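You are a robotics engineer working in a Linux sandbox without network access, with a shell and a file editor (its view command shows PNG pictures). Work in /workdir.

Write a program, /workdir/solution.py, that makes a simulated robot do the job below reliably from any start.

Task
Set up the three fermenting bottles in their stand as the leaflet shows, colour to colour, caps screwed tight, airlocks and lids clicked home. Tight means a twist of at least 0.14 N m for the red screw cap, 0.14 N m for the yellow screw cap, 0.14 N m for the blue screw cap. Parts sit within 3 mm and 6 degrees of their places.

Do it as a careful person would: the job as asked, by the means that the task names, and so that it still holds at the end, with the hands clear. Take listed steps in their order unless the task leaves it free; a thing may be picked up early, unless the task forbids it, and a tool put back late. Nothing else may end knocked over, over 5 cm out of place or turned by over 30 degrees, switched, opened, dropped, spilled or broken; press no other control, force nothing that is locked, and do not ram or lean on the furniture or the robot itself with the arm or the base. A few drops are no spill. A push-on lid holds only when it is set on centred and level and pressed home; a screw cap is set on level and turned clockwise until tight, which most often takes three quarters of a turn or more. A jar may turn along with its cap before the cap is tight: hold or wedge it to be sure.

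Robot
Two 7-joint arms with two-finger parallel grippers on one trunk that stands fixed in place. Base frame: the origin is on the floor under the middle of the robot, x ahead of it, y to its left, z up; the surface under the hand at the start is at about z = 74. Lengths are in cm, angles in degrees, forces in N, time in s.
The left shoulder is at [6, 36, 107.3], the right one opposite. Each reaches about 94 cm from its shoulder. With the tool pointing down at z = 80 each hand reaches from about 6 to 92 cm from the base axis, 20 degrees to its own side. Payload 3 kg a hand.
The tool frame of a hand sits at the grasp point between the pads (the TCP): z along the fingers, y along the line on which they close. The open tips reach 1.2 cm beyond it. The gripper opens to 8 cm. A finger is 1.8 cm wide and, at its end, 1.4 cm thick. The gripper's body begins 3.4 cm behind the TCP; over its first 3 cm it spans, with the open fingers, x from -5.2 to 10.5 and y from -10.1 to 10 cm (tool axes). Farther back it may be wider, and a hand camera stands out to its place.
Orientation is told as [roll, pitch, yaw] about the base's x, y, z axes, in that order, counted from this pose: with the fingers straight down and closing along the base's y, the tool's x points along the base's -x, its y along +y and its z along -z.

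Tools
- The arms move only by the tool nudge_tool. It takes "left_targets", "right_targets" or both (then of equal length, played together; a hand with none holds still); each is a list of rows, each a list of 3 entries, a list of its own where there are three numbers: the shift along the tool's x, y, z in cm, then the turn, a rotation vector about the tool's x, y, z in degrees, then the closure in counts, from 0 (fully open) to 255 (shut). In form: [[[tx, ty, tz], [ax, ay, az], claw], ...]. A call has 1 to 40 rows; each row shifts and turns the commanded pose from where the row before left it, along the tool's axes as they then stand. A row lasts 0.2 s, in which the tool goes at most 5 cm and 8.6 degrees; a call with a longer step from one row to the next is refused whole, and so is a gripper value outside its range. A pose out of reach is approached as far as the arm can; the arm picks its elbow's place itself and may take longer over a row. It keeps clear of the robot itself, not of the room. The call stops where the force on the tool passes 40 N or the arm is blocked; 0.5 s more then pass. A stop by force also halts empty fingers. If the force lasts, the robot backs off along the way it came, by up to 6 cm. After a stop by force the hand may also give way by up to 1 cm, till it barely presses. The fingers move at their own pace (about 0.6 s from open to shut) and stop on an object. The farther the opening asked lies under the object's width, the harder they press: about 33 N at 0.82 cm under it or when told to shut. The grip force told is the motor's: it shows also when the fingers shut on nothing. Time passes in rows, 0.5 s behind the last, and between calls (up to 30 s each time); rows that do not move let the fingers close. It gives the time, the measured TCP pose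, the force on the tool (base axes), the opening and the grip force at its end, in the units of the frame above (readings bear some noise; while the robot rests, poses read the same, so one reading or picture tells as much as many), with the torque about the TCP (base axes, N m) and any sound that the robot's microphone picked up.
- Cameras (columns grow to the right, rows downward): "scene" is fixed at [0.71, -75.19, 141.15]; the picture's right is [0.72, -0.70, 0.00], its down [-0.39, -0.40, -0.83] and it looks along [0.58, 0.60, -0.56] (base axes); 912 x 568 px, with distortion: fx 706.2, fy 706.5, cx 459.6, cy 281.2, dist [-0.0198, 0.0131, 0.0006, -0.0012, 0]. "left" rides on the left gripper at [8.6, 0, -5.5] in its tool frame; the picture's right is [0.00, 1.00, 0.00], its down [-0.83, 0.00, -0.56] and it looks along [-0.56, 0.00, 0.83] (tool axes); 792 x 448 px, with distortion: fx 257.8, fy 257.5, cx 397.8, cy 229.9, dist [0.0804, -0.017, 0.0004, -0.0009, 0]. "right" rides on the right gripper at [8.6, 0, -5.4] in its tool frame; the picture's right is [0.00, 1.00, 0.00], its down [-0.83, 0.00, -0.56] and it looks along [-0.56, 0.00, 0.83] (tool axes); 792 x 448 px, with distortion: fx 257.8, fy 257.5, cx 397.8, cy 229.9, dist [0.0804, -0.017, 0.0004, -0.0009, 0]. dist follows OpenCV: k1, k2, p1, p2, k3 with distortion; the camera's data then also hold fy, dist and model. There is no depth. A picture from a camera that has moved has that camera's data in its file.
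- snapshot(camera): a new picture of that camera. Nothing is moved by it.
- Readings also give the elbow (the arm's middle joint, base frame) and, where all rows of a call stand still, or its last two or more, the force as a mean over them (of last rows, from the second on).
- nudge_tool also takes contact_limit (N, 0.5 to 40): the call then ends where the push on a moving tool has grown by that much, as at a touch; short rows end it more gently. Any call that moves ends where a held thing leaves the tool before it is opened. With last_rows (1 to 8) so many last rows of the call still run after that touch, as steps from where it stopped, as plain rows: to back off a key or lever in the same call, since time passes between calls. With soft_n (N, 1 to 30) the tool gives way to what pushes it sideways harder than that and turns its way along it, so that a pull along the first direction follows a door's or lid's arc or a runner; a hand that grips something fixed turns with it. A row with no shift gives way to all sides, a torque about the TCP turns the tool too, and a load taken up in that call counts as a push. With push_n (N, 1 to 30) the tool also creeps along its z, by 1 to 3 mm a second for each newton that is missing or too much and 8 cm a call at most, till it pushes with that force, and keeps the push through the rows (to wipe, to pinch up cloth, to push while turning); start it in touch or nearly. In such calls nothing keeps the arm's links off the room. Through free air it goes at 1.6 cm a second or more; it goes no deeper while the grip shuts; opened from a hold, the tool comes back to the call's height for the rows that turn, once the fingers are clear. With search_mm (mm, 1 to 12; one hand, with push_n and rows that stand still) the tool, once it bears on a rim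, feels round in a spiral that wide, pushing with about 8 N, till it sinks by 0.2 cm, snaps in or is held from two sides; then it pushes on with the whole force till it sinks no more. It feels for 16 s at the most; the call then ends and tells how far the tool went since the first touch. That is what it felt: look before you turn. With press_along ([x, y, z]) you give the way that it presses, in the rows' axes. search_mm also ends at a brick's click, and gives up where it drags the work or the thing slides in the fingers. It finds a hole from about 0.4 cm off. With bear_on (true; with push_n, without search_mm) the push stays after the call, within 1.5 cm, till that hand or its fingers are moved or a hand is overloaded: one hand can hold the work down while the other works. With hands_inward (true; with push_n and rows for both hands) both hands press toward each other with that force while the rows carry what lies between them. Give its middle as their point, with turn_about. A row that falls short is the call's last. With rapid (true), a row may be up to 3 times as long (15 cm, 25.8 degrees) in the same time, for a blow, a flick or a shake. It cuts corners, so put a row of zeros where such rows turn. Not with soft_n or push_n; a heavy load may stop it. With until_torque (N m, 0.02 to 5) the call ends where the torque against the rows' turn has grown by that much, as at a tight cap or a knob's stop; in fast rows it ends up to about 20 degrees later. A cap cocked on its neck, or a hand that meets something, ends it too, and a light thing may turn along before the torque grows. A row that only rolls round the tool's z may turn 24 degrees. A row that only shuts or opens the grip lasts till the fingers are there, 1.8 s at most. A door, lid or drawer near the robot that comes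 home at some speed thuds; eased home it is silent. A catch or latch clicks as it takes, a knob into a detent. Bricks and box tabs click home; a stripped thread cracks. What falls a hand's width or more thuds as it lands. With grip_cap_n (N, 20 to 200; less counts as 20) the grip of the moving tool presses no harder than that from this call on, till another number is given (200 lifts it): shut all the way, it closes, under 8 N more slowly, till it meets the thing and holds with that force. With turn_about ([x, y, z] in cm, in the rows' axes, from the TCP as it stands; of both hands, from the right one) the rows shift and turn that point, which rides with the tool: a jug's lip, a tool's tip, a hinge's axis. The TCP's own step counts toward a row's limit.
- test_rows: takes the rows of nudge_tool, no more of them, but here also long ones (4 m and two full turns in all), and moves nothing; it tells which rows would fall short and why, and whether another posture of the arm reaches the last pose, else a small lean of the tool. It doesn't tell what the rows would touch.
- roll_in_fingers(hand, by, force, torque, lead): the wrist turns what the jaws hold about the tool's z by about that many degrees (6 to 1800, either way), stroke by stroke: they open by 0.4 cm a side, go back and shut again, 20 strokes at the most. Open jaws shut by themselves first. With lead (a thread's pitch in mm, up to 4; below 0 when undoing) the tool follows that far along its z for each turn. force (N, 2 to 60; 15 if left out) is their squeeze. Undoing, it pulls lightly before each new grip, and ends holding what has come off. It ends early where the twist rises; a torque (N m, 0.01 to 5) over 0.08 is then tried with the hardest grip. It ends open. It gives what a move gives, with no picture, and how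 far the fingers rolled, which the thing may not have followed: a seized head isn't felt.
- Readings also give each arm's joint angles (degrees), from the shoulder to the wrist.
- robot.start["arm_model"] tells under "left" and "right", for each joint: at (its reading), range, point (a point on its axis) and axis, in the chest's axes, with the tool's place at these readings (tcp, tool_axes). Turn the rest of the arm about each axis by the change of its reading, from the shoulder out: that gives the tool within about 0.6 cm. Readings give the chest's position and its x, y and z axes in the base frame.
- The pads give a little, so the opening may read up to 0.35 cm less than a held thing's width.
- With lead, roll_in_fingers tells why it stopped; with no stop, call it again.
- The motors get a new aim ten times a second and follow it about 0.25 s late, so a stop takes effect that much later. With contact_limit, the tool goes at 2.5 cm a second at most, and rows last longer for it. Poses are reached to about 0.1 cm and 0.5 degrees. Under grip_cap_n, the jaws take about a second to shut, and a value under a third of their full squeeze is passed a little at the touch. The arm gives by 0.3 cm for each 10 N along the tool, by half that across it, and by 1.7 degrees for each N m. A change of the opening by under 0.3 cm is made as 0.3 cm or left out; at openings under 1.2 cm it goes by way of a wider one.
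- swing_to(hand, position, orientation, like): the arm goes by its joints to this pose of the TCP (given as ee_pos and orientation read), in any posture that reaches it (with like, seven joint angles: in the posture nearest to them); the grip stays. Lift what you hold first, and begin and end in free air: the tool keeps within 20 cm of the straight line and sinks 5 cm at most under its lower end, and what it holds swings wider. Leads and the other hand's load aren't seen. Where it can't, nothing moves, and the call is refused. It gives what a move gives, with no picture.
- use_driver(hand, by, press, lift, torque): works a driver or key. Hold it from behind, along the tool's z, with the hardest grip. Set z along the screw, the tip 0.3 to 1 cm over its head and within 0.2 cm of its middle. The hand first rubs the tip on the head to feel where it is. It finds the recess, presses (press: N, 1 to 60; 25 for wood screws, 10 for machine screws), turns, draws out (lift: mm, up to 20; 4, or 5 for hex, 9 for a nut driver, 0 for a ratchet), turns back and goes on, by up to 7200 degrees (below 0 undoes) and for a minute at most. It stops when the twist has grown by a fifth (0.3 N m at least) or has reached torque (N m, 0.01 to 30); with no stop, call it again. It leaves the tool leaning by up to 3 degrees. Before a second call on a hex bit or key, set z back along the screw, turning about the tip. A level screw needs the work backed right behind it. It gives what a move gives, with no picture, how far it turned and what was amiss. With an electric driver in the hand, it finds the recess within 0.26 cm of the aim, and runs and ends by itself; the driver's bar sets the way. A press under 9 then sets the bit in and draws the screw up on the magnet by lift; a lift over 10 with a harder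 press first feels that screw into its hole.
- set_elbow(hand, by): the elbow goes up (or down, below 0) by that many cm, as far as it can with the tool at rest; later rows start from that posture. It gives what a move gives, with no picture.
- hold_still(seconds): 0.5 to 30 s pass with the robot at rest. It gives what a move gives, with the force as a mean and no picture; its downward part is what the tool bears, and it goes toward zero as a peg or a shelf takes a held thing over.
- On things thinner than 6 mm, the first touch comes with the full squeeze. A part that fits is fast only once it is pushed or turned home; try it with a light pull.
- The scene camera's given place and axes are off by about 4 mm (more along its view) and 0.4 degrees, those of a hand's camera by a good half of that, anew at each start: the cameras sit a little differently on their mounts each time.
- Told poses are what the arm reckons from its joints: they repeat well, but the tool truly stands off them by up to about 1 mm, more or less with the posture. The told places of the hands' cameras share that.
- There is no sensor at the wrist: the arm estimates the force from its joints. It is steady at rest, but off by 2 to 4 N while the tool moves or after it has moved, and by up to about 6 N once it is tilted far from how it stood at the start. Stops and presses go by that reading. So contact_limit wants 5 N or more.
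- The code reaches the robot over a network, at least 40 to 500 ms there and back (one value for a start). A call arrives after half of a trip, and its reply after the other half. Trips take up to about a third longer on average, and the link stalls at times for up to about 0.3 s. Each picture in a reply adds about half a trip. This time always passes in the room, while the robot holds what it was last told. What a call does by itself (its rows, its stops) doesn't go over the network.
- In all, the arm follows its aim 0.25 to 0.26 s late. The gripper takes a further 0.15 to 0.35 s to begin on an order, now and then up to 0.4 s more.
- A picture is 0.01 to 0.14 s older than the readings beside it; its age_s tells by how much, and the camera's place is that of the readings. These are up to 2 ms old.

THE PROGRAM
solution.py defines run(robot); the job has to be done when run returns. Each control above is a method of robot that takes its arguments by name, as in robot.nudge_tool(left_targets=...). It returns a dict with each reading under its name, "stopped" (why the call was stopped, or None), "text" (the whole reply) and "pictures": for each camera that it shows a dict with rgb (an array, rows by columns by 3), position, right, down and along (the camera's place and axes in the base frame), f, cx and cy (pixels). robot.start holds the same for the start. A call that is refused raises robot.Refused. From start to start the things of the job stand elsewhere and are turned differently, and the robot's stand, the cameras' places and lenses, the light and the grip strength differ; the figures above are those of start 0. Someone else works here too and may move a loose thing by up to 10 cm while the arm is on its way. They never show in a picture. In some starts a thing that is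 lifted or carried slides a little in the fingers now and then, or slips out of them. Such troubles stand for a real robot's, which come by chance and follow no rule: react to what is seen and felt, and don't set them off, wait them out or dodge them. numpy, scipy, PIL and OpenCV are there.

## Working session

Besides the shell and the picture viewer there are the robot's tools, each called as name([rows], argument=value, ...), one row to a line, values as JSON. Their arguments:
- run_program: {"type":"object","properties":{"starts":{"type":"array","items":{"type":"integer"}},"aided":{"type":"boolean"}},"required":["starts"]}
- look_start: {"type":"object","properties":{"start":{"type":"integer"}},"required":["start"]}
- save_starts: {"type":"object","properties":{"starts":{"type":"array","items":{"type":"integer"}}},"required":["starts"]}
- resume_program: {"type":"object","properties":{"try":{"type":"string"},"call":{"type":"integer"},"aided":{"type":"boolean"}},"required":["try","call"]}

Start 0 reads:
time_s: 0.0
left_ee_pos: [48.32, 25.23, 100.64]
left_orientation: [0.0, 0.0, 0.0]
left_wrist_force: [0.0, 0.0, 0.0]
left_ft_torque: [0.0, 0.0, 0.0]
left_opening: 8.01
left_gripper_force: 0.0
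left_joint angles: [7.5, -14.2, 6.7, 144.5, 2.1, 49.7, 12.6]
left_elbow: [6.01, 34.99, 139.9]
right_ee_pos: [57.58, -14.18, 102.18]
right_orientation: [0.0, 0.0, 0.0]
right_wrist_force: [0.0, 0.0, 0.0]
right_ft_torque: [0.0, 0.0, 0.0]
right_opening: 8.01
right_gripper_force: 0.1
right_joint angles: [18.3, 5.0, 4.8, 119.8, -0.5, 55.1, 23.3]
right_elbow: [16.2, -31.91, 138.11]
chest position: [0.01, -0.01, 107.28]
chest axes: [[1.0, 0.0, 0.0], [0.0, 1.0, 0.0], [0.0, 0.0, 1.0]]
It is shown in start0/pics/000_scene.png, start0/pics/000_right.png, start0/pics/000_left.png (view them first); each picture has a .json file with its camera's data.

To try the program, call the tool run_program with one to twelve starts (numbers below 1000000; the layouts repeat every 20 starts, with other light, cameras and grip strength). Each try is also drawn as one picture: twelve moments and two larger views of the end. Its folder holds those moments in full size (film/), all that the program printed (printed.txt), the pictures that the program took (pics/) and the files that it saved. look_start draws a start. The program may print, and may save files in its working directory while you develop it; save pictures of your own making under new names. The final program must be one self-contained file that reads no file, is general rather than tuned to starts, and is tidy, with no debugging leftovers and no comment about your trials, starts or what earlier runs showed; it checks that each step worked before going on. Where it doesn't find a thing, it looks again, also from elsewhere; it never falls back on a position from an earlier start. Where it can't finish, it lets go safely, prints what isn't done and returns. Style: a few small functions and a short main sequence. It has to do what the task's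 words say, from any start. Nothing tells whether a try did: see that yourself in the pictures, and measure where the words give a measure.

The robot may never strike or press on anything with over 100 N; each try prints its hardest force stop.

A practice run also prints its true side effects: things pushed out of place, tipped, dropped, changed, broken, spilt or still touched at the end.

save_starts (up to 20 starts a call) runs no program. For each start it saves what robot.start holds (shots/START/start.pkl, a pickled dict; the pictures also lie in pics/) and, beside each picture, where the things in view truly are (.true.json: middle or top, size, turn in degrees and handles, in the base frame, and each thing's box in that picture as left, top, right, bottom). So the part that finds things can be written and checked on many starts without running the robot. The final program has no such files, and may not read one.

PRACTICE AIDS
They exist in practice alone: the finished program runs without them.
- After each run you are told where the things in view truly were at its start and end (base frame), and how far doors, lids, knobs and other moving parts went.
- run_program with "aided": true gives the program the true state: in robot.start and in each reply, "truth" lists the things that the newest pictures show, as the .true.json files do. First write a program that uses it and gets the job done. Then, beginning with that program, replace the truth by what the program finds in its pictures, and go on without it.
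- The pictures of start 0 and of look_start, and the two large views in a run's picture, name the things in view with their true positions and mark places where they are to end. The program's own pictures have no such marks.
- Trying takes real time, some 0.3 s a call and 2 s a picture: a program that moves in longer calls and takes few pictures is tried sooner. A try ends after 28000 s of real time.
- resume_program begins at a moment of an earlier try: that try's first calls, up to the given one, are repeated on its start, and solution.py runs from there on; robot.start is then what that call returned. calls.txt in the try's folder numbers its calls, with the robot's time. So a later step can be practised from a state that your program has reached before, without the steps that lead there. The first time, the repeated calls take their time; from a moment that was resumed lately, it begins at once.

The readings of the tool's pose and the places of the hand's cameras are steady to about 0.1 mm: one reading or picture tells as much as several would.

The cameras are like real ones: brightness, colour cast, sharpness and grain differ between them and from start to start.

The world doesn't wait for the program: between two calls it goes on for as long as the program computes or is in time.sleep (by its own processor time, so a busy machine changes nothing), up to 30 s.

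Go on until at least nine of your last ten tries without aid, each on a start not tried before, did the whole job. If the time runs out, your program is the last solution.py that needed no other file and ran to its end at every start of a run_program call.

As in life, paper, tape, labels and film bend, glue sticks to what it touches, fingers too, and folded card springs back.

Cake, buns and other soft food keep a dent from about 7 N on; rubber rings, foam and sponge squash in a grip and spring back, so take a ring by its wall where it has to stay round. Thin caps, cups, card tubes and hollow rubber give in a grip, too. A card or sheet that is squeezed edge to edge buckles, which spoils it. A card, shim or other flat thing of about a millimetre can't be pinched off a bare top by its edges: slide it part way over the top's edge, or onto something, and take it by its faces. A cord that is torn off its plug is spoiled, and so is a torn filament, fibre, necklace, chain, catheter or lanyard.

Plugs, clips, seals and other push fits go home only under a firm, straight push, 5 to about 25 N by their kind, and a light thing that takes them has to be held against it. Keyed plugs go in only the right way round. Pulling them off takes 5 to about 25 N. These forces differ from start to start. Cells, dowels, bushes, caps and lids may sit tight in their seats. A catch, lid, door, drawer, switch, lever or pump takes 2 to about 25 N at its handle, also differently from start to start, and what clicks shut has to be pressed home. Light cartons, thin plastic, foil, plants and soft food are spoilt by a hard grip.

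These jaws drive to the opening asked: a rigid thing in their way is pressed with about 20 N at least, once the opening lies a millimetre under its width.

```bash
cd /workdir; ls -laR . | head -50; cat start0/pics/*.json; nproc; free -g; python3 -c "import cv2, scipy, numpy; print(cv2.__version__, scipy.__version__, numpy.__version__)"
```

```text
.:
total 16
drwxr-xr-x  4 agent agent 4096 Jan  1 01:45 .
drwxr-xr-x 22 root  root  4096 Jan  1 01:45 ..
drwxr-xr-x  2 agent agent 4096 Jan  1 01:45 pics
drwxr-xr-x  3 agent agent 4096 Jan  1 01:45 start0

./pics:
total 8
drwxr-xr-x 2 agent agent 4096 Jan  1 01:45 .
drwxr-xr-x 4 agent agent 4096 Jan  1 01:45 ..

./start0:
total 12
drwxr-xr-x 3 agent agent 4096 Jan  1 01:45 .
drwxr-xr-x 4 agent agent 4096 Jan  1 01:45 ..
drwxr-xr-x 2 agent agent 4096 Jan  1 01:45 pics

./start0/pics:
total 1712
drwxr-xr-x 2 agent agent   4096 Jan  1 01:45 .
drwxr-xr-x 3 agent agent   4096 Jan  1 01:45 ..
-rw-r--r-- 1 agent agent    273 Jan  1  1970 000_left.json
-rw-r--r-- 1 agent agent 434342 Jan  1  1970 000_left.png
-rw-r--r-- 1 agent agent    273 Jan  1  1970 000_right.json
-rw-r--r-- 1 agent agent 481380 Jan  1  1970 000_right.png
-rw-r--r-- 1 agent agent    274 Jan  1  1970 000_scene.json
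-rw-r--r-- 1 agent agent 808688 Jan  1  1970 000_scene.png
{"position": [39.62, 25.19, 106.06], "right": [0.0005, 1.0, -0.0001], "down": [0.8264, -0.0003, 0.5632], "along": [0.5632, -0.0003, -0.8264], "f": 257.8, "cx": 397.8, "cy": 229.9, "fy": 257.5, "dist": [0.0804, -0.017, 0.0004, -0.0009, 0], "model": "radial", "age_s": 0.024}{"position": [49.02, -14.26, 107.68], "right": [0.0006, 1.0, -0.0008], "down": [0.8259, -0.0001, 0.5637], "along": [0.5637, -0.001, -0.8259], "f": 257.8, "cx": 397.8, "cy": 229.9, "fy": 257.5, "dist": [0.0804, -0.017, 0.0004, -0.0009, 0], "model": "radial", "age_s": 0.026}{"position": [0.71, -75.19, 141.15], "right": [0.7182, -0.6958, 0.0], "down": [-0.3883, -0.4008, -0.8298], "along": [0.5774, 0.596, -0.5581], "f": 706.2, "cx": 459.6, "cy": 281.2, "fy": 706.5, "dist": [-0.0198, 0.0131, 0.0006, -0.0012, 0], "model": "radial", "age_s": 0.036}2
               total        used        free      shared  buff/cache   available
Mem:               3           0           3           0           0           3
Swap:              0           0           0
4.12.0 1.16.1 2.3.5
```

View /workdir/start0/pics/000_scene.png

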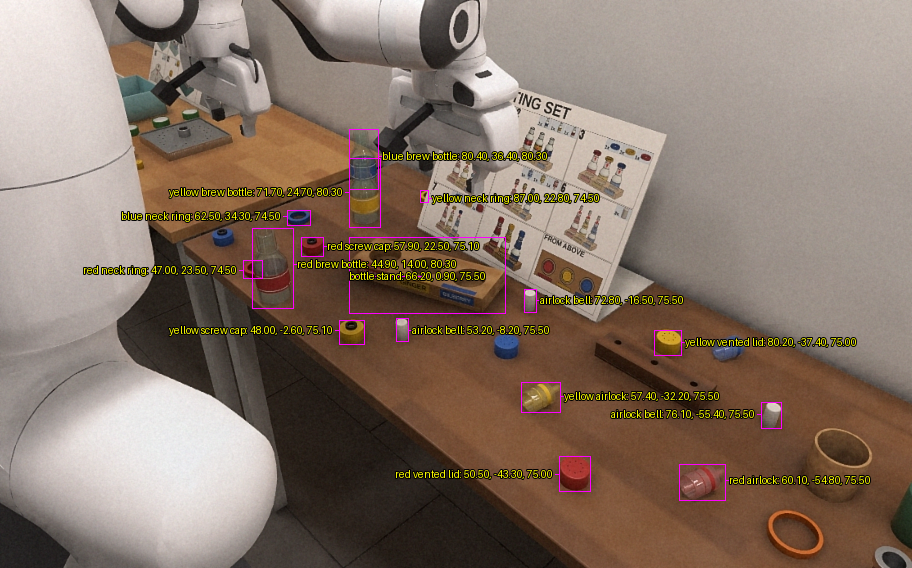

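View /workdir/start0/pics/000_right.png

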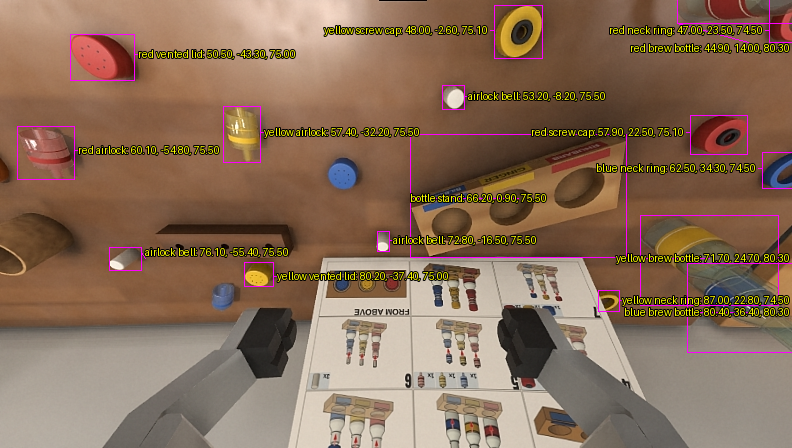

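View /workdir/start0/pics/000_left.png

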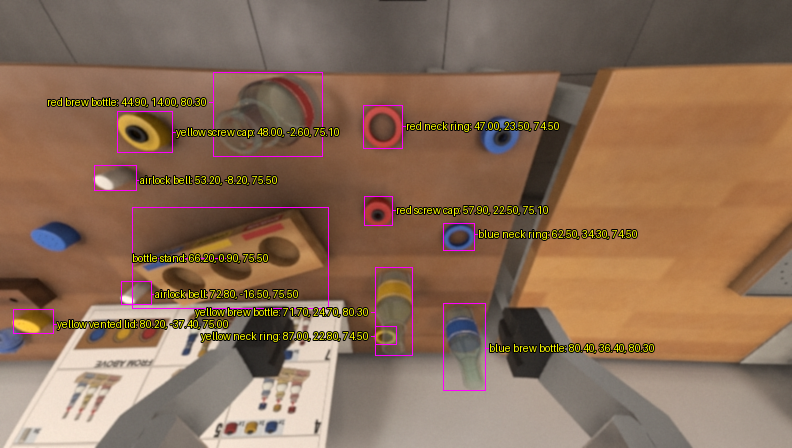

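save_starts(starts=[0,1,2,3,4,5,6,7,8,9,10,11,12,13,14,15,16,17,18,19])

```text
shots/0: start.pkl, pics/000_scene.true.json, pics/000_right.true.json, pics/000_left.true.json
shots/1: start.pkl, pics/000_scene.true.json, pics/000_right.true.json, pics/000_left.true.json
shots/2: start.pkl, pics/000_scene.true.json, pics/000_right.true.json, pics/000_left.true.json
shots/3: start.pkl, pics/000_scene.true.json, pics/000_right.true.json, pics/000_left.true.json
shots/4: start.pkl, pics/000_scene.true.json, pics/000_right.true.json, pics/000_left.true.json
shots/5: start.pkl, pics/000_scene.true.json, pics/000_right.true.json, pics/000_left.true.json
shots/6: start.pkl, pics/000_scene.true.json, pics/000_right.true.json, pics/000_left.true.json
shots/7: start.pkl, pics/000_scene.true.json, pics/000_right.true.json, pics/000_left.true.json
shots/8: start.pkl, pics/000_scene.true.json, pics/000_right.true.json, pics/000_left.true.json
shots/9: start.pkl, pics/000_scene.true.json, pics/000_right.true.json, pics/000_left.true.json
shots/10: start.pkl, pics/000_scene.true.json, pics/000_right.true.json, pics/000_left.true.json
shots/11: start.pkl, pics/000_scene.true.json, pics/000_right.true.json, pics/000_left.true.json
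shots/12: start.pkl, pics/000_scene.true.json, pics/000_right.true.json, pics/000_left.true.json
shots/13: start.pkl, pics/000_scene.true.json, pics/000_right.true.json, pics/000_left.true.json
shots/14: start.pkl, pics/000_scene.true.json, pics/000_right.true.json, pics/000_left.true.json
shots/15: start.pkl, pics/000_scene.true.json, pics/000_right.true.json, pics/000_left.true.json
shots/16: start.pkl, pics/000_scene.true.json, pics/000_right.true.json, pics/000_left.true.json
shots/17: start.pkl, pics/000_scene.true.json, pics/000_right.true.json, pics/000_left.true.json
shots/18: start.pkl, pics/000_scene.true.json, pics/000_right.true.json, pics/000_left.true.json
shots/19: start.pkl, pics/000_scene.true.json, pics/000_right.true.json, pics/000_left.true.json
```

```bash
cd /workdir; ls shots/0/pics; cat shots/0/pics/000_scene.true.json; echo; python3 -c "
import pickle
s=pickle.load(open('shots/0/start.pkl','rb'))
for k,v in s.items():
    if k=='pictures':
        for c,p in v.items(): print(c,{a:(b if a!='rgb' else b.shape) for a,b in p.items()})
    else: print(k,v)
"
```

```text
000_left.json
000_left.png
000_left.true.json
000_right.json
000_right.png
000_right.true.json
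000_scene.json
000_scene.png
000_scene.true.json
{"time_s": 0.0, "things": [{"name": "bottle stand", "centre": [66.2, 0.9, 75.5], "size": [25.0, 9.0, 3.0], "yaw": -70.0, "tilt": 0, "foot_top_z": [74.0, 77.0], "box": [349, 237, 505, 313]}, {"name": "red brew bottle", "centre": [44.9, 14.0, 80.3], "size": [5.4, 5.4, 12.6], "yaw": 51.0, "tilt": 0, "foot_top_z": [74.0, 86.6], "box": [252, 228, 293, 308]}, {"name": "red neck ring", "centre": [47.0, 23.5, 74.5], "size": [4.4, 4.4, 1.0], "yaw": 170.0, "tilt": 0, "foot_top_z": [74.0, 75.0], "box": [243, 260, 262, 278]}, {"name": "airlock bell", "centre": [72.8, -16.5, 75.5], "size": [1.8, 1.8, 3.1], "yaw": -71.0, "tilt": 0, "foot_top_z": [74.0, 77.1], "box": [524, 289, 536, 312]}, {"name": "yellow brew bottle", "centre": [71.7, 24.7, 80.3], "size": [5.4, 5.4, 12.6], "yaw": -84.0, "tilt": 0, "foot_top_z": [74.0, 86.6], "box": [349, 158, 380, 227]}, {"name": "yellow neck ring", "centre": [87.0, 22.8, 74.5], "size": [4.4, 4.4, 1.0], "yaw": 130.0, "tilt": 0, "foot_top_z": [74.0, 75.0], "box": [420, 190, 428, 202]}, {"name": "airlock bell", "centre": [53.2, -8.2, 75.5], "size": [1.8, 1.8, 3.1], "yaw": 114.0, "tilt": 0, "foot_top_z": [74.0, 77.1], "box": [396, 318, 408, 341]}, {"name": "blue brew bottle", "centre": [80.4, 36.4, 80.3], "size": [5.4, 5.4, 12.6], "yaw": 73.0, "tilt": 0, "foot_top_z": [74.0, 86.6], "box": [349, 129, 378, 189]}, {"name": "blue neck ring", "centre": [62.5, 34.3, 74.5], "size": [4.4, 4.4, 1.0], "yaw": -2.0, "tilt": 0, "foot_top_z": [74.0, 75.0], "box": [287, 210, 310, 225]}, {"name": "airlock bell", "centre": [76.1, -55.4, 75.5], "size": [1.8, 1.8, 3.1], "yaw": -166.0, "tilt": 0, "foot_top_z": [74.0, 77.1], "box": [761, 402, 781, 428]}, {"name": "red screw cap", "centre": [57.9, 22.5, 75.1], "size": [3.7, 3.7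, 2.3], "yaw": -71.0, "tilt": 0, "foot_top_z": [74.0, 76.3], "box": [301, 237, 323, 256]}, {"name": "red airlock", "centre": [60.1, -54.8, 75.5], "size": [3.0, 3.0, 6.1], "yaw": -18.0, "tilt": 90, "foot_top_z": [74.0, 77.0], "box": [679, 464, 725, 500]}, {"name": "red vented lid", "centre": [50.5, -43.3, 75.0], "size": [3.6, 3.6, 2.0], "yaw": 80.0, "tilt": 0, "foot_top_z": [74.0, 76.0], "box": [559, 456, 590, 491]}, {"name": "yellow screw cap", "centre": [48.0, -2.6, 75.1], "size": [3.7, 3.7, 2.3], "yaw": -46.0, "tilt": 0, "foot_top_z": [74.0, 76.3], "box": [339, 320, 364, 344]}, {"name": "yellow airlock", "centre": [57.4, -32.2, 75.5], "size": [3.0, 3.0, 6.1], "yaw": -10.0, "tilt": 90, "foot_top_z": [74.0, 77.0], "box": [521, 382, 560, 412]}, {"name": "yellow vented lid", "centre": [80.2, -37.4, 75.0], "size": [3.6, 3.6, 2.0], "yaw": -150.0, "tilt": 0, "foot_top_z": [74.0, 76.0], "box": [654, 330, 681, 355]}]}
stopped None
text time_s: 0.0
left_ee_pos: [48.32, 25.23, 100.64]
left_orientation: [0.0, 0.0, 0.0]
left_wrist_force: [0.0, 0.0, 0.0]
left_ft_torque: [0.0, 0.0, 0.0]
left_opening: 8.01
left_gripper_force: 0.0
left_joint angles: [7.5, -14.2, 6.7, 144.5, 2.1, 49.7, 12.6]
left_elbow: [6.01, 34.99, 139.9]
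right_ee_pos: [57.58, -14.18, 102.18]
right_orientation: [0.0, 0.0, 0.0]
right_wrist_force: [0.0, 0.0, 0.0]
right_ft_torque: [0.0, 0.0, 0.0]
right_opening: 8.01
right_gripper_force: 0.1
right_joint angles: [18.3, 5.0, 4.8, 119.8, -0.5, 55.1, 23.3]
right_elbow: [16.2, -31.91, 138.11]
chest position: [0.01, -0.01, 107.28]
chest axes: [[1.0, 0.0, 0.0], [0.0, 1.0, 0.0], [0.0, 0.0, 1.0]]
time_s 0.0
left_ee_pos [48.32, 25.23, 100.64]
left_orientation [0.0, 0.0, 0.0]
left_wrist_force [0.0, 0.0, 0.0]
left_ft_torque [0.0, 0.0, 0.0]
left_opening 8.01
left_gripper_force 0.0
left_joint angles [7.5, -14.2, 6.7, 144.5, 2.1, 49.7, 12.6]
left_elbow [6.01, 34.99, 139.9]
right_ee_pos [57.58, -14.18, 102.18]
right_orientation [0.0, 0.0, 0.0]
right_wrist_force [0.0, 0.0, 0.0]
right_ft_torque [0.0, 0.0, 0.0]
right_opening 8.01
right_gripper_force 0.1
right_joint angles [18.3, 5.0, 4.8, 119.8, -0.5, 55.1, 23.3]
right_elbow [16.2, -31.91, 138.11]
chest position [0.01, -0.01, 107.28]
chest axes [[1.0, 0.0, 0.0], [0.0, 1.0, 0.0], [0.0, 0.0, 1.0]]
scene {'position': array([  0.71, -75.19, 141.15]), 'right': array([ 0.7182, -0.6958,  0.    ]), 'down': array([-0.3883, -0.4008, -0.8298]), 'along': array([ 0.5774,  0.596 , -0.5581]), 'f': 706.2, 'cx': 459.6, 'cy': 281.2, 'fy': 706.5, 'dist': array([-0.0198,  0.0131,  0.0006, -0.0012,  0.    ]), 'model': 'radial', 'age_s': 0.036, 'rgb': (568, 912, 3)}
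right {'position': array([ 49.02, -14.26, 107.68]), 'right': array([ 6.e-04,  1.e+00, -8.e-04]), 'down': array([ 8.259e-01, -1.000e-04,  5.637e-01]), 'along': array([ 0.5637, -0.001 , -0.8259]), 'f': 257.8, 'cx': 397.8, 'cy': 229.9, 'fy': 257.5, 'dist': array([ 0.0804, -0.017 ,  0.0004, -0.0009,  0.    ]), 'model': 'radial', 'age_s': 0.026, 'rgb': (448, 792, 3)}
left {'position': array([ 39.62,  25.19, 106.06]), 'right': array([ 5.e-04,  1.e+00, -1.e-04]), 'down': array([ 8.264e-01, -3.000e-04,  5.632e-01]), 'along': array([ 5.632e-01, -3.000e-04, -8.264e-01]), 'f': 257.8, 'cx': 397.8, 'cy': 229.9, 'fy': 257.5, 'dist': array([ 0.0804, -0.017 ,  0.0004, -0.0009,  0.    ]), 'model': 'radial', 'age_s': 0.024, 'rgb': (448, 792, 3)}
arm_model {'left': {'at': [7.53, -14.24, 6.7, 144.53, 2.13, 49.66, 12.65], 'range': [[-164.0, 164.0], [-99.0, 99.0], [-164.0, 164.0], [6.0, 174.0], [-164.0, 164.0], [-33.0, 179.0], [-209.0, 119.0]], 'point': [[6.0, 36.0, 0.0], [6.0, 36.0, 0.0], [-1.71, 37.02, 30.63], [6.04, 35.02, 32.64], [39.73, 27.15, 14.06], [39.73, 27.15, 14.06], [48.32, 25.23, 3.35]], 'axis': [[0.0, 0.0, -1.0], [0.1311, 0.9914, 0.0], [0.2439, -0.0322, -0.9693], [0.2423, 0.9698, 0.0287], [-0.7435, 0.1666, 0.6477], [0.219, 0.9757, 0.0004], [0.0004, -0.0005, 1.0]], 'slides': [False, False, False, False, False, False, False], 'tcp': [48.31, 25.24, -6.65], 'tool_axes': [[-1.0, 0.0, 0.0004], [0.0, 1.0, 0.0005], [-0.0004, 0.0005, -1.0]]}, 'right': {'at': [18.26, 5.03, 4.77, 119.85, -0.53, 55.15, 23.33], 'range': [[-164.0, 164.0], [-99.0, 99.0], [-164.0, 164.0], [6.0, 174.0], [-164.0, 164.0], [-33.0, 179.0], [-209.0, 119.0]], 'point': [[6.0, -36.0, 0.0], [6.0, -36.0, 0.0], [8.63, -35.13, 31.48], [16.19, -31.91, 30.76], [49.49, -17.65, 15.58], [49.49, -17.65, 15.58], [57.58, -14.18, 4.88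]], 'axis': [[0.0, 0.0, 1.0], [-0.3133, 0.9496, 0.0], [0.0833, 0.0275, 0.9961], [-0.3909, 0.9204, 0.0073], [0.7536, 0.3246, -0.5716], [-0.3958, 0.9184, -0.0004], [0.0, -0.0004, -1.0]], 'slides': [False, False, False, False, False, False, False], 'tcp': [57.58, -14.18, -5.12], 'tool_axes': [[-1.0, 0.0003, 0.0], [0.0003, 1.0, -0.0004], [0.0, -0.0004, -1.0]]}}
```

look_start(start=1)

```text
time_s: 0.0
left_ee_pos: [52.68, 33.28, 101.08]
left_orientation: [0.0, 0.0, 0.0]
left_wrist_force: [0.0, 0.0, 0.0]
left_ft_torque: [0.0, 0.0, 0.0]
left_opening: 8.0
left_gripper_force: 0.1
left_joint angles: [-0.7, -9.2, 4.0, 138.7, 0.8, 50.5, 2.7]
left_elbow: [9.12, 35.51, 139.81]
right_ee_pos: [60.53, -13.55, 102.92]
right_orientation: [0.0, 0.0, 0.0]
right_wrist_force: [0.0, 0.0, 0.0]
right_ft_torque: [0.0, 0.0, 0.0]
right_opening: 8.0
right_gripper_force: 0.0
right_joint angles: [17.0, 9.4, 5.6, 112.9, -1.1, 57.8, 23.2]
right_elbow: [18.49, -31.3, 137.11]
chest position: [-0.01, -0.01, 107.3]
chest axes: [[1.0, 0.0, 0.0], [0.0, 1.0, 0.0], [0.0, 0.0, 1.0]]
pictures: runs/002_start1/pics/000_scene.png, runs/002_start1/pics/000_right.png, runs/002_start1/pics/000_left.png
```

```bash
cd /workdir; python3 -c "
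import json,glob
for s in range(20):
    d={}
    for c in ['scene','left','right']:
        for t in json.load(open(f'shots/{s}/pics/000_{c}.true.json'))['things']:
            d[(t['name'],tuple(t['centre']))]=t
    if s<3:
        print('---',s)
        for k in sorted(d): t=d[k]; print(t['name'],t['centre'],t['size'],t['yaw'],t['tilt'],t['foot_top_z'],{a:b for a,b in t.items() if a not in('name','centre','size','yaw','tilt','foot_top_z','box')})
    else:
        print('---',s,len(d),[ (t['centre'],t['yaw'],t['size']) for t in d.values() if t['name']=='bottle stand'], set((t['name'].split(' ',1)[1],tuple(t['size']),t['tilt']) for t in d.values()))
"
python3 -c "
import cv2,numpy as np
for k in range(5):
    ims=[cv2.imread(f'/workdir/shots/{s}/pics/000_scene.png') for s in range(4*k,4*k+4)]
    cv2.imwrite(f'/tmp/m{k}.png',np.vstack([np.hstack(ims[:2]),np.hstack(ims[2:])]))
"
```

```text
--- 0
airlock bell [53.2, -8.2, 75.5] [1.8, 1.8, 3.1] 114.0 0 [74.0, 77.1] {}
airlock bell [72.8, -16.5, 75.5] [1.8, 1.8, 3.1] -71.0 0 [74.0, 77.1] {}
airlock bell [76.1, -55.4, 75.5] [1.8, 1.8, 3.1] -166.0 0 [74.0, 77.1] {}
blue brew bottle [80.4, 36.4, 80.3] [5.4, 5.4, 12.6] 73.0 0 [74.0, 86.6] {}
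blue neck ring [62.5, 34.3, 74.5] [4.4, 4.4, 1.0] -2.0 0 [74.0, 75.0] {}
bottle stand [66.2, 0.9, 75.5] [25.0, 9.0, 3.0] -70.0 0 [74.0, 77.0] {}
red airlock [60.1, -54.8, 75.5] [3.0, 3.0, 6.1] -18.0 90 [74.0, 77.0] {}
red brew bottle [44.9, 14.0, 80.3] [5.4, 5.4, 12.6] 51.0 0 [74.0, 86.6] {}
red neck ring [47.0, 23.5, 74.5] [4.4, 4.4, 1.0] 170.0 0 [74.0, 75.0] {}
red screw cap [57.9, 22.5, 75.1] [3.7, 3.7, 2.3] -71.0 0 [74.0, 76.3] {}
red vented lid [50.5, -43.3, 75.0] [3.6, 3.6, 2.0] 80.0 0 [74.0, 76.0] {}
yellow airlock [57.4, -32.2, 75.5] [3.0, 3.0, 6.1] -10.0 90 [74.0, 77.0] {}
yellow brew bottle [71.7, 24.7, 80.3] [5.4, 5.4, 12.6] -84.0 0 [74.0, 86.6] {}
yellow neck ring [87.0, 22.8, 74.5] [4.4, 4.4, 1.0] 130.0 0 [74.0, 75.0] {}
yellow screw cap [48.0, -2.6, 75.1] [3.7, 3.7, 2.3] -46.0 0 [74.0, 76.3] {}
yellow vented lid [80.2, -37.4, 75.0] [3.6, 3.6, 2.0] -150.0 0 [74.0, 76.0] {}
--- 1
airlock bell [41.3, -16.3, 75.5] [1.8, 1.8, 3.1] 115.0 0 [74.0, 77.1] {}
airlock bell [49.7, -24.6, 75.5] [1.8, 1.8, 3.1] 83.0 0 [74.0, 77.1] {}
airlock bell [57.5, -27.9, 75.5] [1.8, 1.8, 3.1] -60.0 0 [74.0, 77.1] {}
blue brew bottle [45.2, 27.1, 80.3] [5.4, 5.4, 12.6] 1.0 0 [74.0, 86.6] {}
blue neck ring [67.5, 9.5, 74.5] [4.4, 4.4, 1.0] 158.0 0 [74.0, 75.0] {}
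bottle stand [57.0, 4.0, 75.5] [25.0, 9.0, 3.0] -90.0 0 [74.0, 77.0] {}
red airlock [65.3, -14.5, 75.5] [3.0, 3.0, 6.1] -95.0 90 [74.0, 77.0] {}
red brew bottle [67.6, 39.0, 80.3] [5.4, 5.4, 12.6] 93.0 0 [74.0, 86.6] {}
red neck ring [58.8, 36.4, 74.5] [4.4, 4.4, 1.0] -86.0 0 [74.0, 75.0] {}
red screw cap [44.2, 42.2, 75.1] [3.7, 3.7, 2.3] -133.0 0 [74.0, 76.3] {}
red vented lid [45.5, -1.6, 75.0] [3.6, 3.6, 2.0] -105.0 0 [74.0, 76.0] {}
yellow airlock [54.2, -16.4, 75.5] [3.0, 3.0, 6.1] -119.0 90 [74.0, 77.0] {}
yellow brew bottle [60.3, 23.6, 80.3] [5.4, 5.4, 12.6] -49.0 0 [74.0, 86.6] {}
yellow neck ring [45.1, -9.0, 74.5] [4.4, 4.4, 1.0] 142.0 0 [74.0, 75.0] {}
yellow screw cap [42.6, 6.8, 75.1] [3.7, 3.7, 2.3] -36.0 0 [74.0, 76.3] {}
yellow vented lid [47.8, -31.5, 75.0] [3.6, 3.6, 2.0] 41.0 0 [74.0, 76.0] {}
--- 2
airlock bell [54.5, -39.0, 75.5] [1.8, 1.8, 3.1] -175.0 0 [74.0, 77.1] {}
airlock bell [64.2, 17.0, 75.5] [1.8, 1.8, 3.1] -120.0 0 [74.0, 77.1] {}
airlock bell [69.2, -6.6, 75.5] [1.8, 1.8, 3.1] -95.0 0 [74.0, 77.1] {}
blue brew bottle [67.5, 24.7, 80.3] [5.4, 5.4, 12.6] 86.0 0 [74.0, 86.6] {}
blue neck ring [53.9, 14.2, 74.5] [4.4, 4.4, 1.0] 110.0 0 [74.0, 75.0] {}
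bottle stand [60.8, 3.7, 75.5] [25.0, 9.0, 3.0] -179.0 0 [74.0, 77.0] {}
red airlock [75.2, -24.3, 75.5] [3.0, 3.0, 6.1] 156.0 90 [74.0, 77.0] {}
red brew bottle [68.1, 35.8, 80.3] [5.4, 5.4, 12.6] -154.0 0 [74.0, 86.6] {}
red neck ring [47.5, 22.9, 74.5] [4.4, 4.4, 1.0] -156.0 0 [74.0, 75.0] {}
red screw cap [67.5, -11.7, 75.1] [3.7, 3.7, 2.3] -67.0 0 [74.0, 76.3] {}
red vented lid [69.1, -50.4, 75.0] [3.6, 3.6, 2.0] -69.0 0 [74.0, 76.0] {}
yellow airlock [54.8, -21.5, 75.5] [3.0, 3.0, 6.1] -132.0 90 [74.0, 77.0] {}
yellow brew bottle [84.1, 30.9, 80.3] [5.4, 5.4, 12.6] -28.0 0 [74.0, 86.6] {}
yellow neck ring [48.0, -8.6, 74.5] [4.4, 4.4, 1.0] 15.0 0 [74.0, 75.0] {}
yellow screw cap [51.3, 39.2, 75.1] [3.7, 3.7, 2.3] 52.0 0 [74.0, 76.3] {}
yellow vented lid [62.5, -23.1, 75.0] [3.6, 3.6, 2.0] 159.0 0 [74.0, 76.0] {}
--- 3 16 [([61.3, -13.8, 75.5], -7.0, [25.0, 9.0, 3.0])] {('neck ring', (4.4, 4.4, 1.0), 0), ('bell', (1.8, 1.8, 3.1), 0), ('vented lid', (3.6, 3.6, 2.0), 0), ('stand', (25.0, 9.0, 3.0), 0), ('brew bottle', (5.4, 5.4, 12.6), 0), ('airlock', (3.0, 3.0, 6.1), 90), ('screw cap', (3.7, 3.7, 2.3), 0)}
--- 4 16 [([54.7, -7.4, 75.5], -147.0, [25.0, 9.0, 3.0])] {('neck ring', (4.4, 4.4, 1.0), 0), ('bell', (1.8, 1.8, 3.1), 0), ('vented lid', (3.6, 3.6, 2.0), 0), ('stand', (25.0, 9.0, 3.0), 0), ('brew bottle', (5.4, 5.4, 12.6), 0), ('airlock', (3.0, 3.0, 6.1), 90), ('screw cap', (3.7, 3.7, 2.3), 0)}
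--- 5 16 [([40.1, -15.0, 75.5], 117.0, [25.0, 9.0, 3.0])] {('neck ring', (4.4, 4.4, 1.0), 0), ('bell', (1.8, 1.8, 3.1), 0), ('vented lid', (3.6, 3.6, 2.0), 0), ('stand', (25.0, 9.0, 3.0), 0), ('brew bottle', (5.4, 5.4, 12.6), 0), ('airlock', (3.0, 3.0, 6.1), 90), ('screw cap', (3.7, 3.7, 2.3), 0)}
--- 6 16 [([59.2, 4.4, 75.5], 3.0, [25.0, 9.0, 3.0])] {('neck ring', (4.4, 4.4, 1.0), 0), ('bell', (1.8, 1.8, 3.1), 0), ('vented lid', (3.6, 3.6, 2.0), 0), ('stand', (25.0, 9.0, 3.0), 0), ('brew bottle', (5.4, 5.4, 12.6), 0), ('airlock', (3.0, 3.0, 6.1), 90), ('screw cap', (3.7, 3.7, 2.3), 0)}
--- 7 16 [([57.0, -16.0, 75.5], -90.0, [25.0, 9.0, 3.0])] {('neck ring', (4.4, 4.4, 1.0), 0), ('bell', (1.8, 1.8, 3.1), 0), ('vented lid', (3.6, 3.6, 2.0), 0), ('stand', (25.0, 9.0, 3.0), 0), ('brew bottle', (5.4, 5.4, 12.6), 0), ('airlock', (3.0, 3.0, 6.1), 90), ('screw cap', (3.7, 3.7, 2.3), 0)}
--- 8 16 [([61.6, -9.7, 75.5], -90.0, [25.0, 9.0, 3.0])] {('neck ring', (4.4, 4.4, 1.0), 0), ('bell', (1.8, 1.8, 3.1), 0), ('vented lid', (3.6, 3.6, 2.0), 0), ('stand', (25.0, 9.0, 3.0), 0), ('brew bottle', (5.4, 5.4, 12.6), 0), ('airlock', (3.0, 3.0, 6.1), 90), ('screw cap', (3.7, 3.7, 2.3), 0)}
--- 9 16 [([59.5, -1.0, 75.5], -85.0, [25.0, 9.0, 3.0])] {('neck ring', (4.4, 4.4, 1.0), 0), ('bell', (1.8, 1.8, 3.1), 0), ('vented lid', (3.6, 3.6, 2.0), 0), ('stand', (25.0, 9.0, 3.0), 0), ('brew bottle', (5.4, 5.4, 12.6), 0), ('airlock', (3.0, 3.0, 6.1), 90), ('screw cap', (3.7, 3.7, 2.3), 0)}
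--- 10 16 [([61.3, 4.3, 75.5], -177.0, [25.0, 9.0, 3.0])] {('neck ring', (4.4, 4.4, 1.0), 0), ('bell', (1.8, 1.8, 3.1), 0), ('vented lid', (3.6, 3.6, 2.0), 0), ('stand', (25.0, 9.0, 3.0), 0), ('brew bottle', (5.4, 5.4, 12.6), 0), ('airlock', (3.0, 3.0, 6.1), 90), ('screw cap', (3.7, 3.7, 2.3), 0)}
--- 11 16 [([60.7, -3.9, 75.5], -140.0, [25.0, 9.0, 3.0])] {('neck ring', (4.4, 4.4, 1.0), 0), ('bell', (1.8, 1.8, 3.1), 0), ('vented lid', (3.6, 3.6, 2.0), 0), ('stand', (25.0, 9.0, 3.0), 0), ('brew bottle', (5.4, 5.4, 12.6), 0), ('airlock', (3.0, 3.0, 6.1), 90), ('screw cap', (3.7, 3.7, 2.3), 0)}
--- 12 16 [([52.9, -2.9, 75.5], -175.0, [25.0, 9.0, 3.0])] {('neck ring', (4.4, 4.4, 1.0), 0), ('bell', (1.8, 1.8, 3.1), 0), ('vented lid', (3.6, 3.6, 2.0), 0), ('stand', (25.0, 9.0, 3.0), 0), ('brew bottle', (5.4, 5.4, 12.6), 0), ('airlock', (3.0, 3.0, 6.1), 90), ('screw cap', (3.7, 3.7, 2.3), 0)}
--- 13 16 [([46.3, -12.4, 75.5], -36.0, [25.0, 9.0, 3.0])] {('neck ring', (4.4, 4.4, 1.0), 0), ('bell', (1.8, 1.8, 3.1), 0), ('vented lid', (3.6, 3.6, 2.0), 0), ('stand', (25.0, 9.0, 3.0), 0), ('brew bottle', (5.4, 5.4, 12.6), 0), ('airlock', (3.0, 3.0, 6.1), 90), ('screw cap', (3.7, 3.7, 2.3), 0)}
--- 14 16 [([49.6, -11.4, 75.5], 102.0, [25.0, 9.0, 3.0])] {('neck ring', (4.4, 4.4, 1.0), 0), ('bell', (1.8, 1.8, 3.1), 0), ('vented lid', (3.6, 3.6, 2.0), 0), ('stand', (25.0, 9.0, 3.0), 0), ('brew bottle', (5.4, 5.4, 12.6), 0), ('airlock', (3.0, 3.0, 6.1), 90), ('screw cap', (3.7, 3.7, 2.3), 0)}
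--- 15 16 [([57.3, -11.7, 75.5], -86.0, [25.0, 9.0, 3.0])] {('neck ring', (4.4, 4.4, 1.0), 0), ('bell', (1.8, 1.8, 3.1), 0), ('vented lid', (3.6, 3.6, 2.0), 0), ('stand', (25.0, 9.0, 3.0), 0), ('brew bottle', (5.4, 5.4, 12.6), 0), ('airlock', (3.0, 3.0, 6.1), 90), ('screw cap', (3.7, 3.7, 2.3), 0)}
--- 16 16 [([58.0, 2.9, 75.5], -89.0, [25.0, 9.0, 3.0])] {('neck ring', (4.4, 4.4, 1.0), 0), ('bell', (1.8, 1.8, 3.1), 0), ('vented lid', (3.6, 3.6, 2.0), 0), ('stand', (25.0, 9.0, 3.0), 0), ('brew bottle', (5.4, 5.4, 12.6), 0), ('airlock', (3.0, 3.0, 6.1), 90), ('screw cap', (3.7, 3.7, 2.3), 0)}
--- 17 16 [([46.7, -20.2, 75.5], -91.0, [25.0, 9.0, 3.0])] {('neck ring', (4.4, 4.4, 1.0), 0), ('bell', (1.8, 1.8, 3.1), 0), ('vented lid', (3.6, 3.6, 2.0), 0), ('stand', (25.0, 9.0, 3.0), 0), ('brew bottle', (5.4, 5.4, 12.6), 0), ('airlock', (3.0, 3.0, 6.1), 90), ('screw cap', (3.7, 3.7, 2.3), 0)}
--- 18 16 [([55.7, 5.4, 75.5], -89.0, [25.0, 9.0, 3.0])] {('neck ring', (4.4, 4.4, 1.0), 0), ('bell', (1.8, 1.8, 3.1), 0), ('vented lid', (3.6, 3.6, 2.0), 0), ('stand', (25.0, 9.0, 3.0), 0), ('brew bottle', (5.4, 5.4, 12.6), 0), ('airlock', (3.0, 3.0, 6.1), 90), ('screw cap', (3.7, 3.7, 2.3), 0)}
--- 19 16 [([50.4, -4.4, 75.5], -178.0, [25.0, 9.0, 3.0])] {('neck ring', (4.4, 4.4, 1.0), 0), ('bell', (1.8, 1.8, 3.1), 0), ('vented lid', (3.6, 3.6, 2.0), 0), ('stand', (25.0, 9.0, 3.0), 0), ('brew bottle', (5.4, 5.4, 12.6), 0), ('airlock', (3.0, 3.0, 6.1), 90), ('screw cap', (3.7, 3.7, 2.3), 0)}
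```

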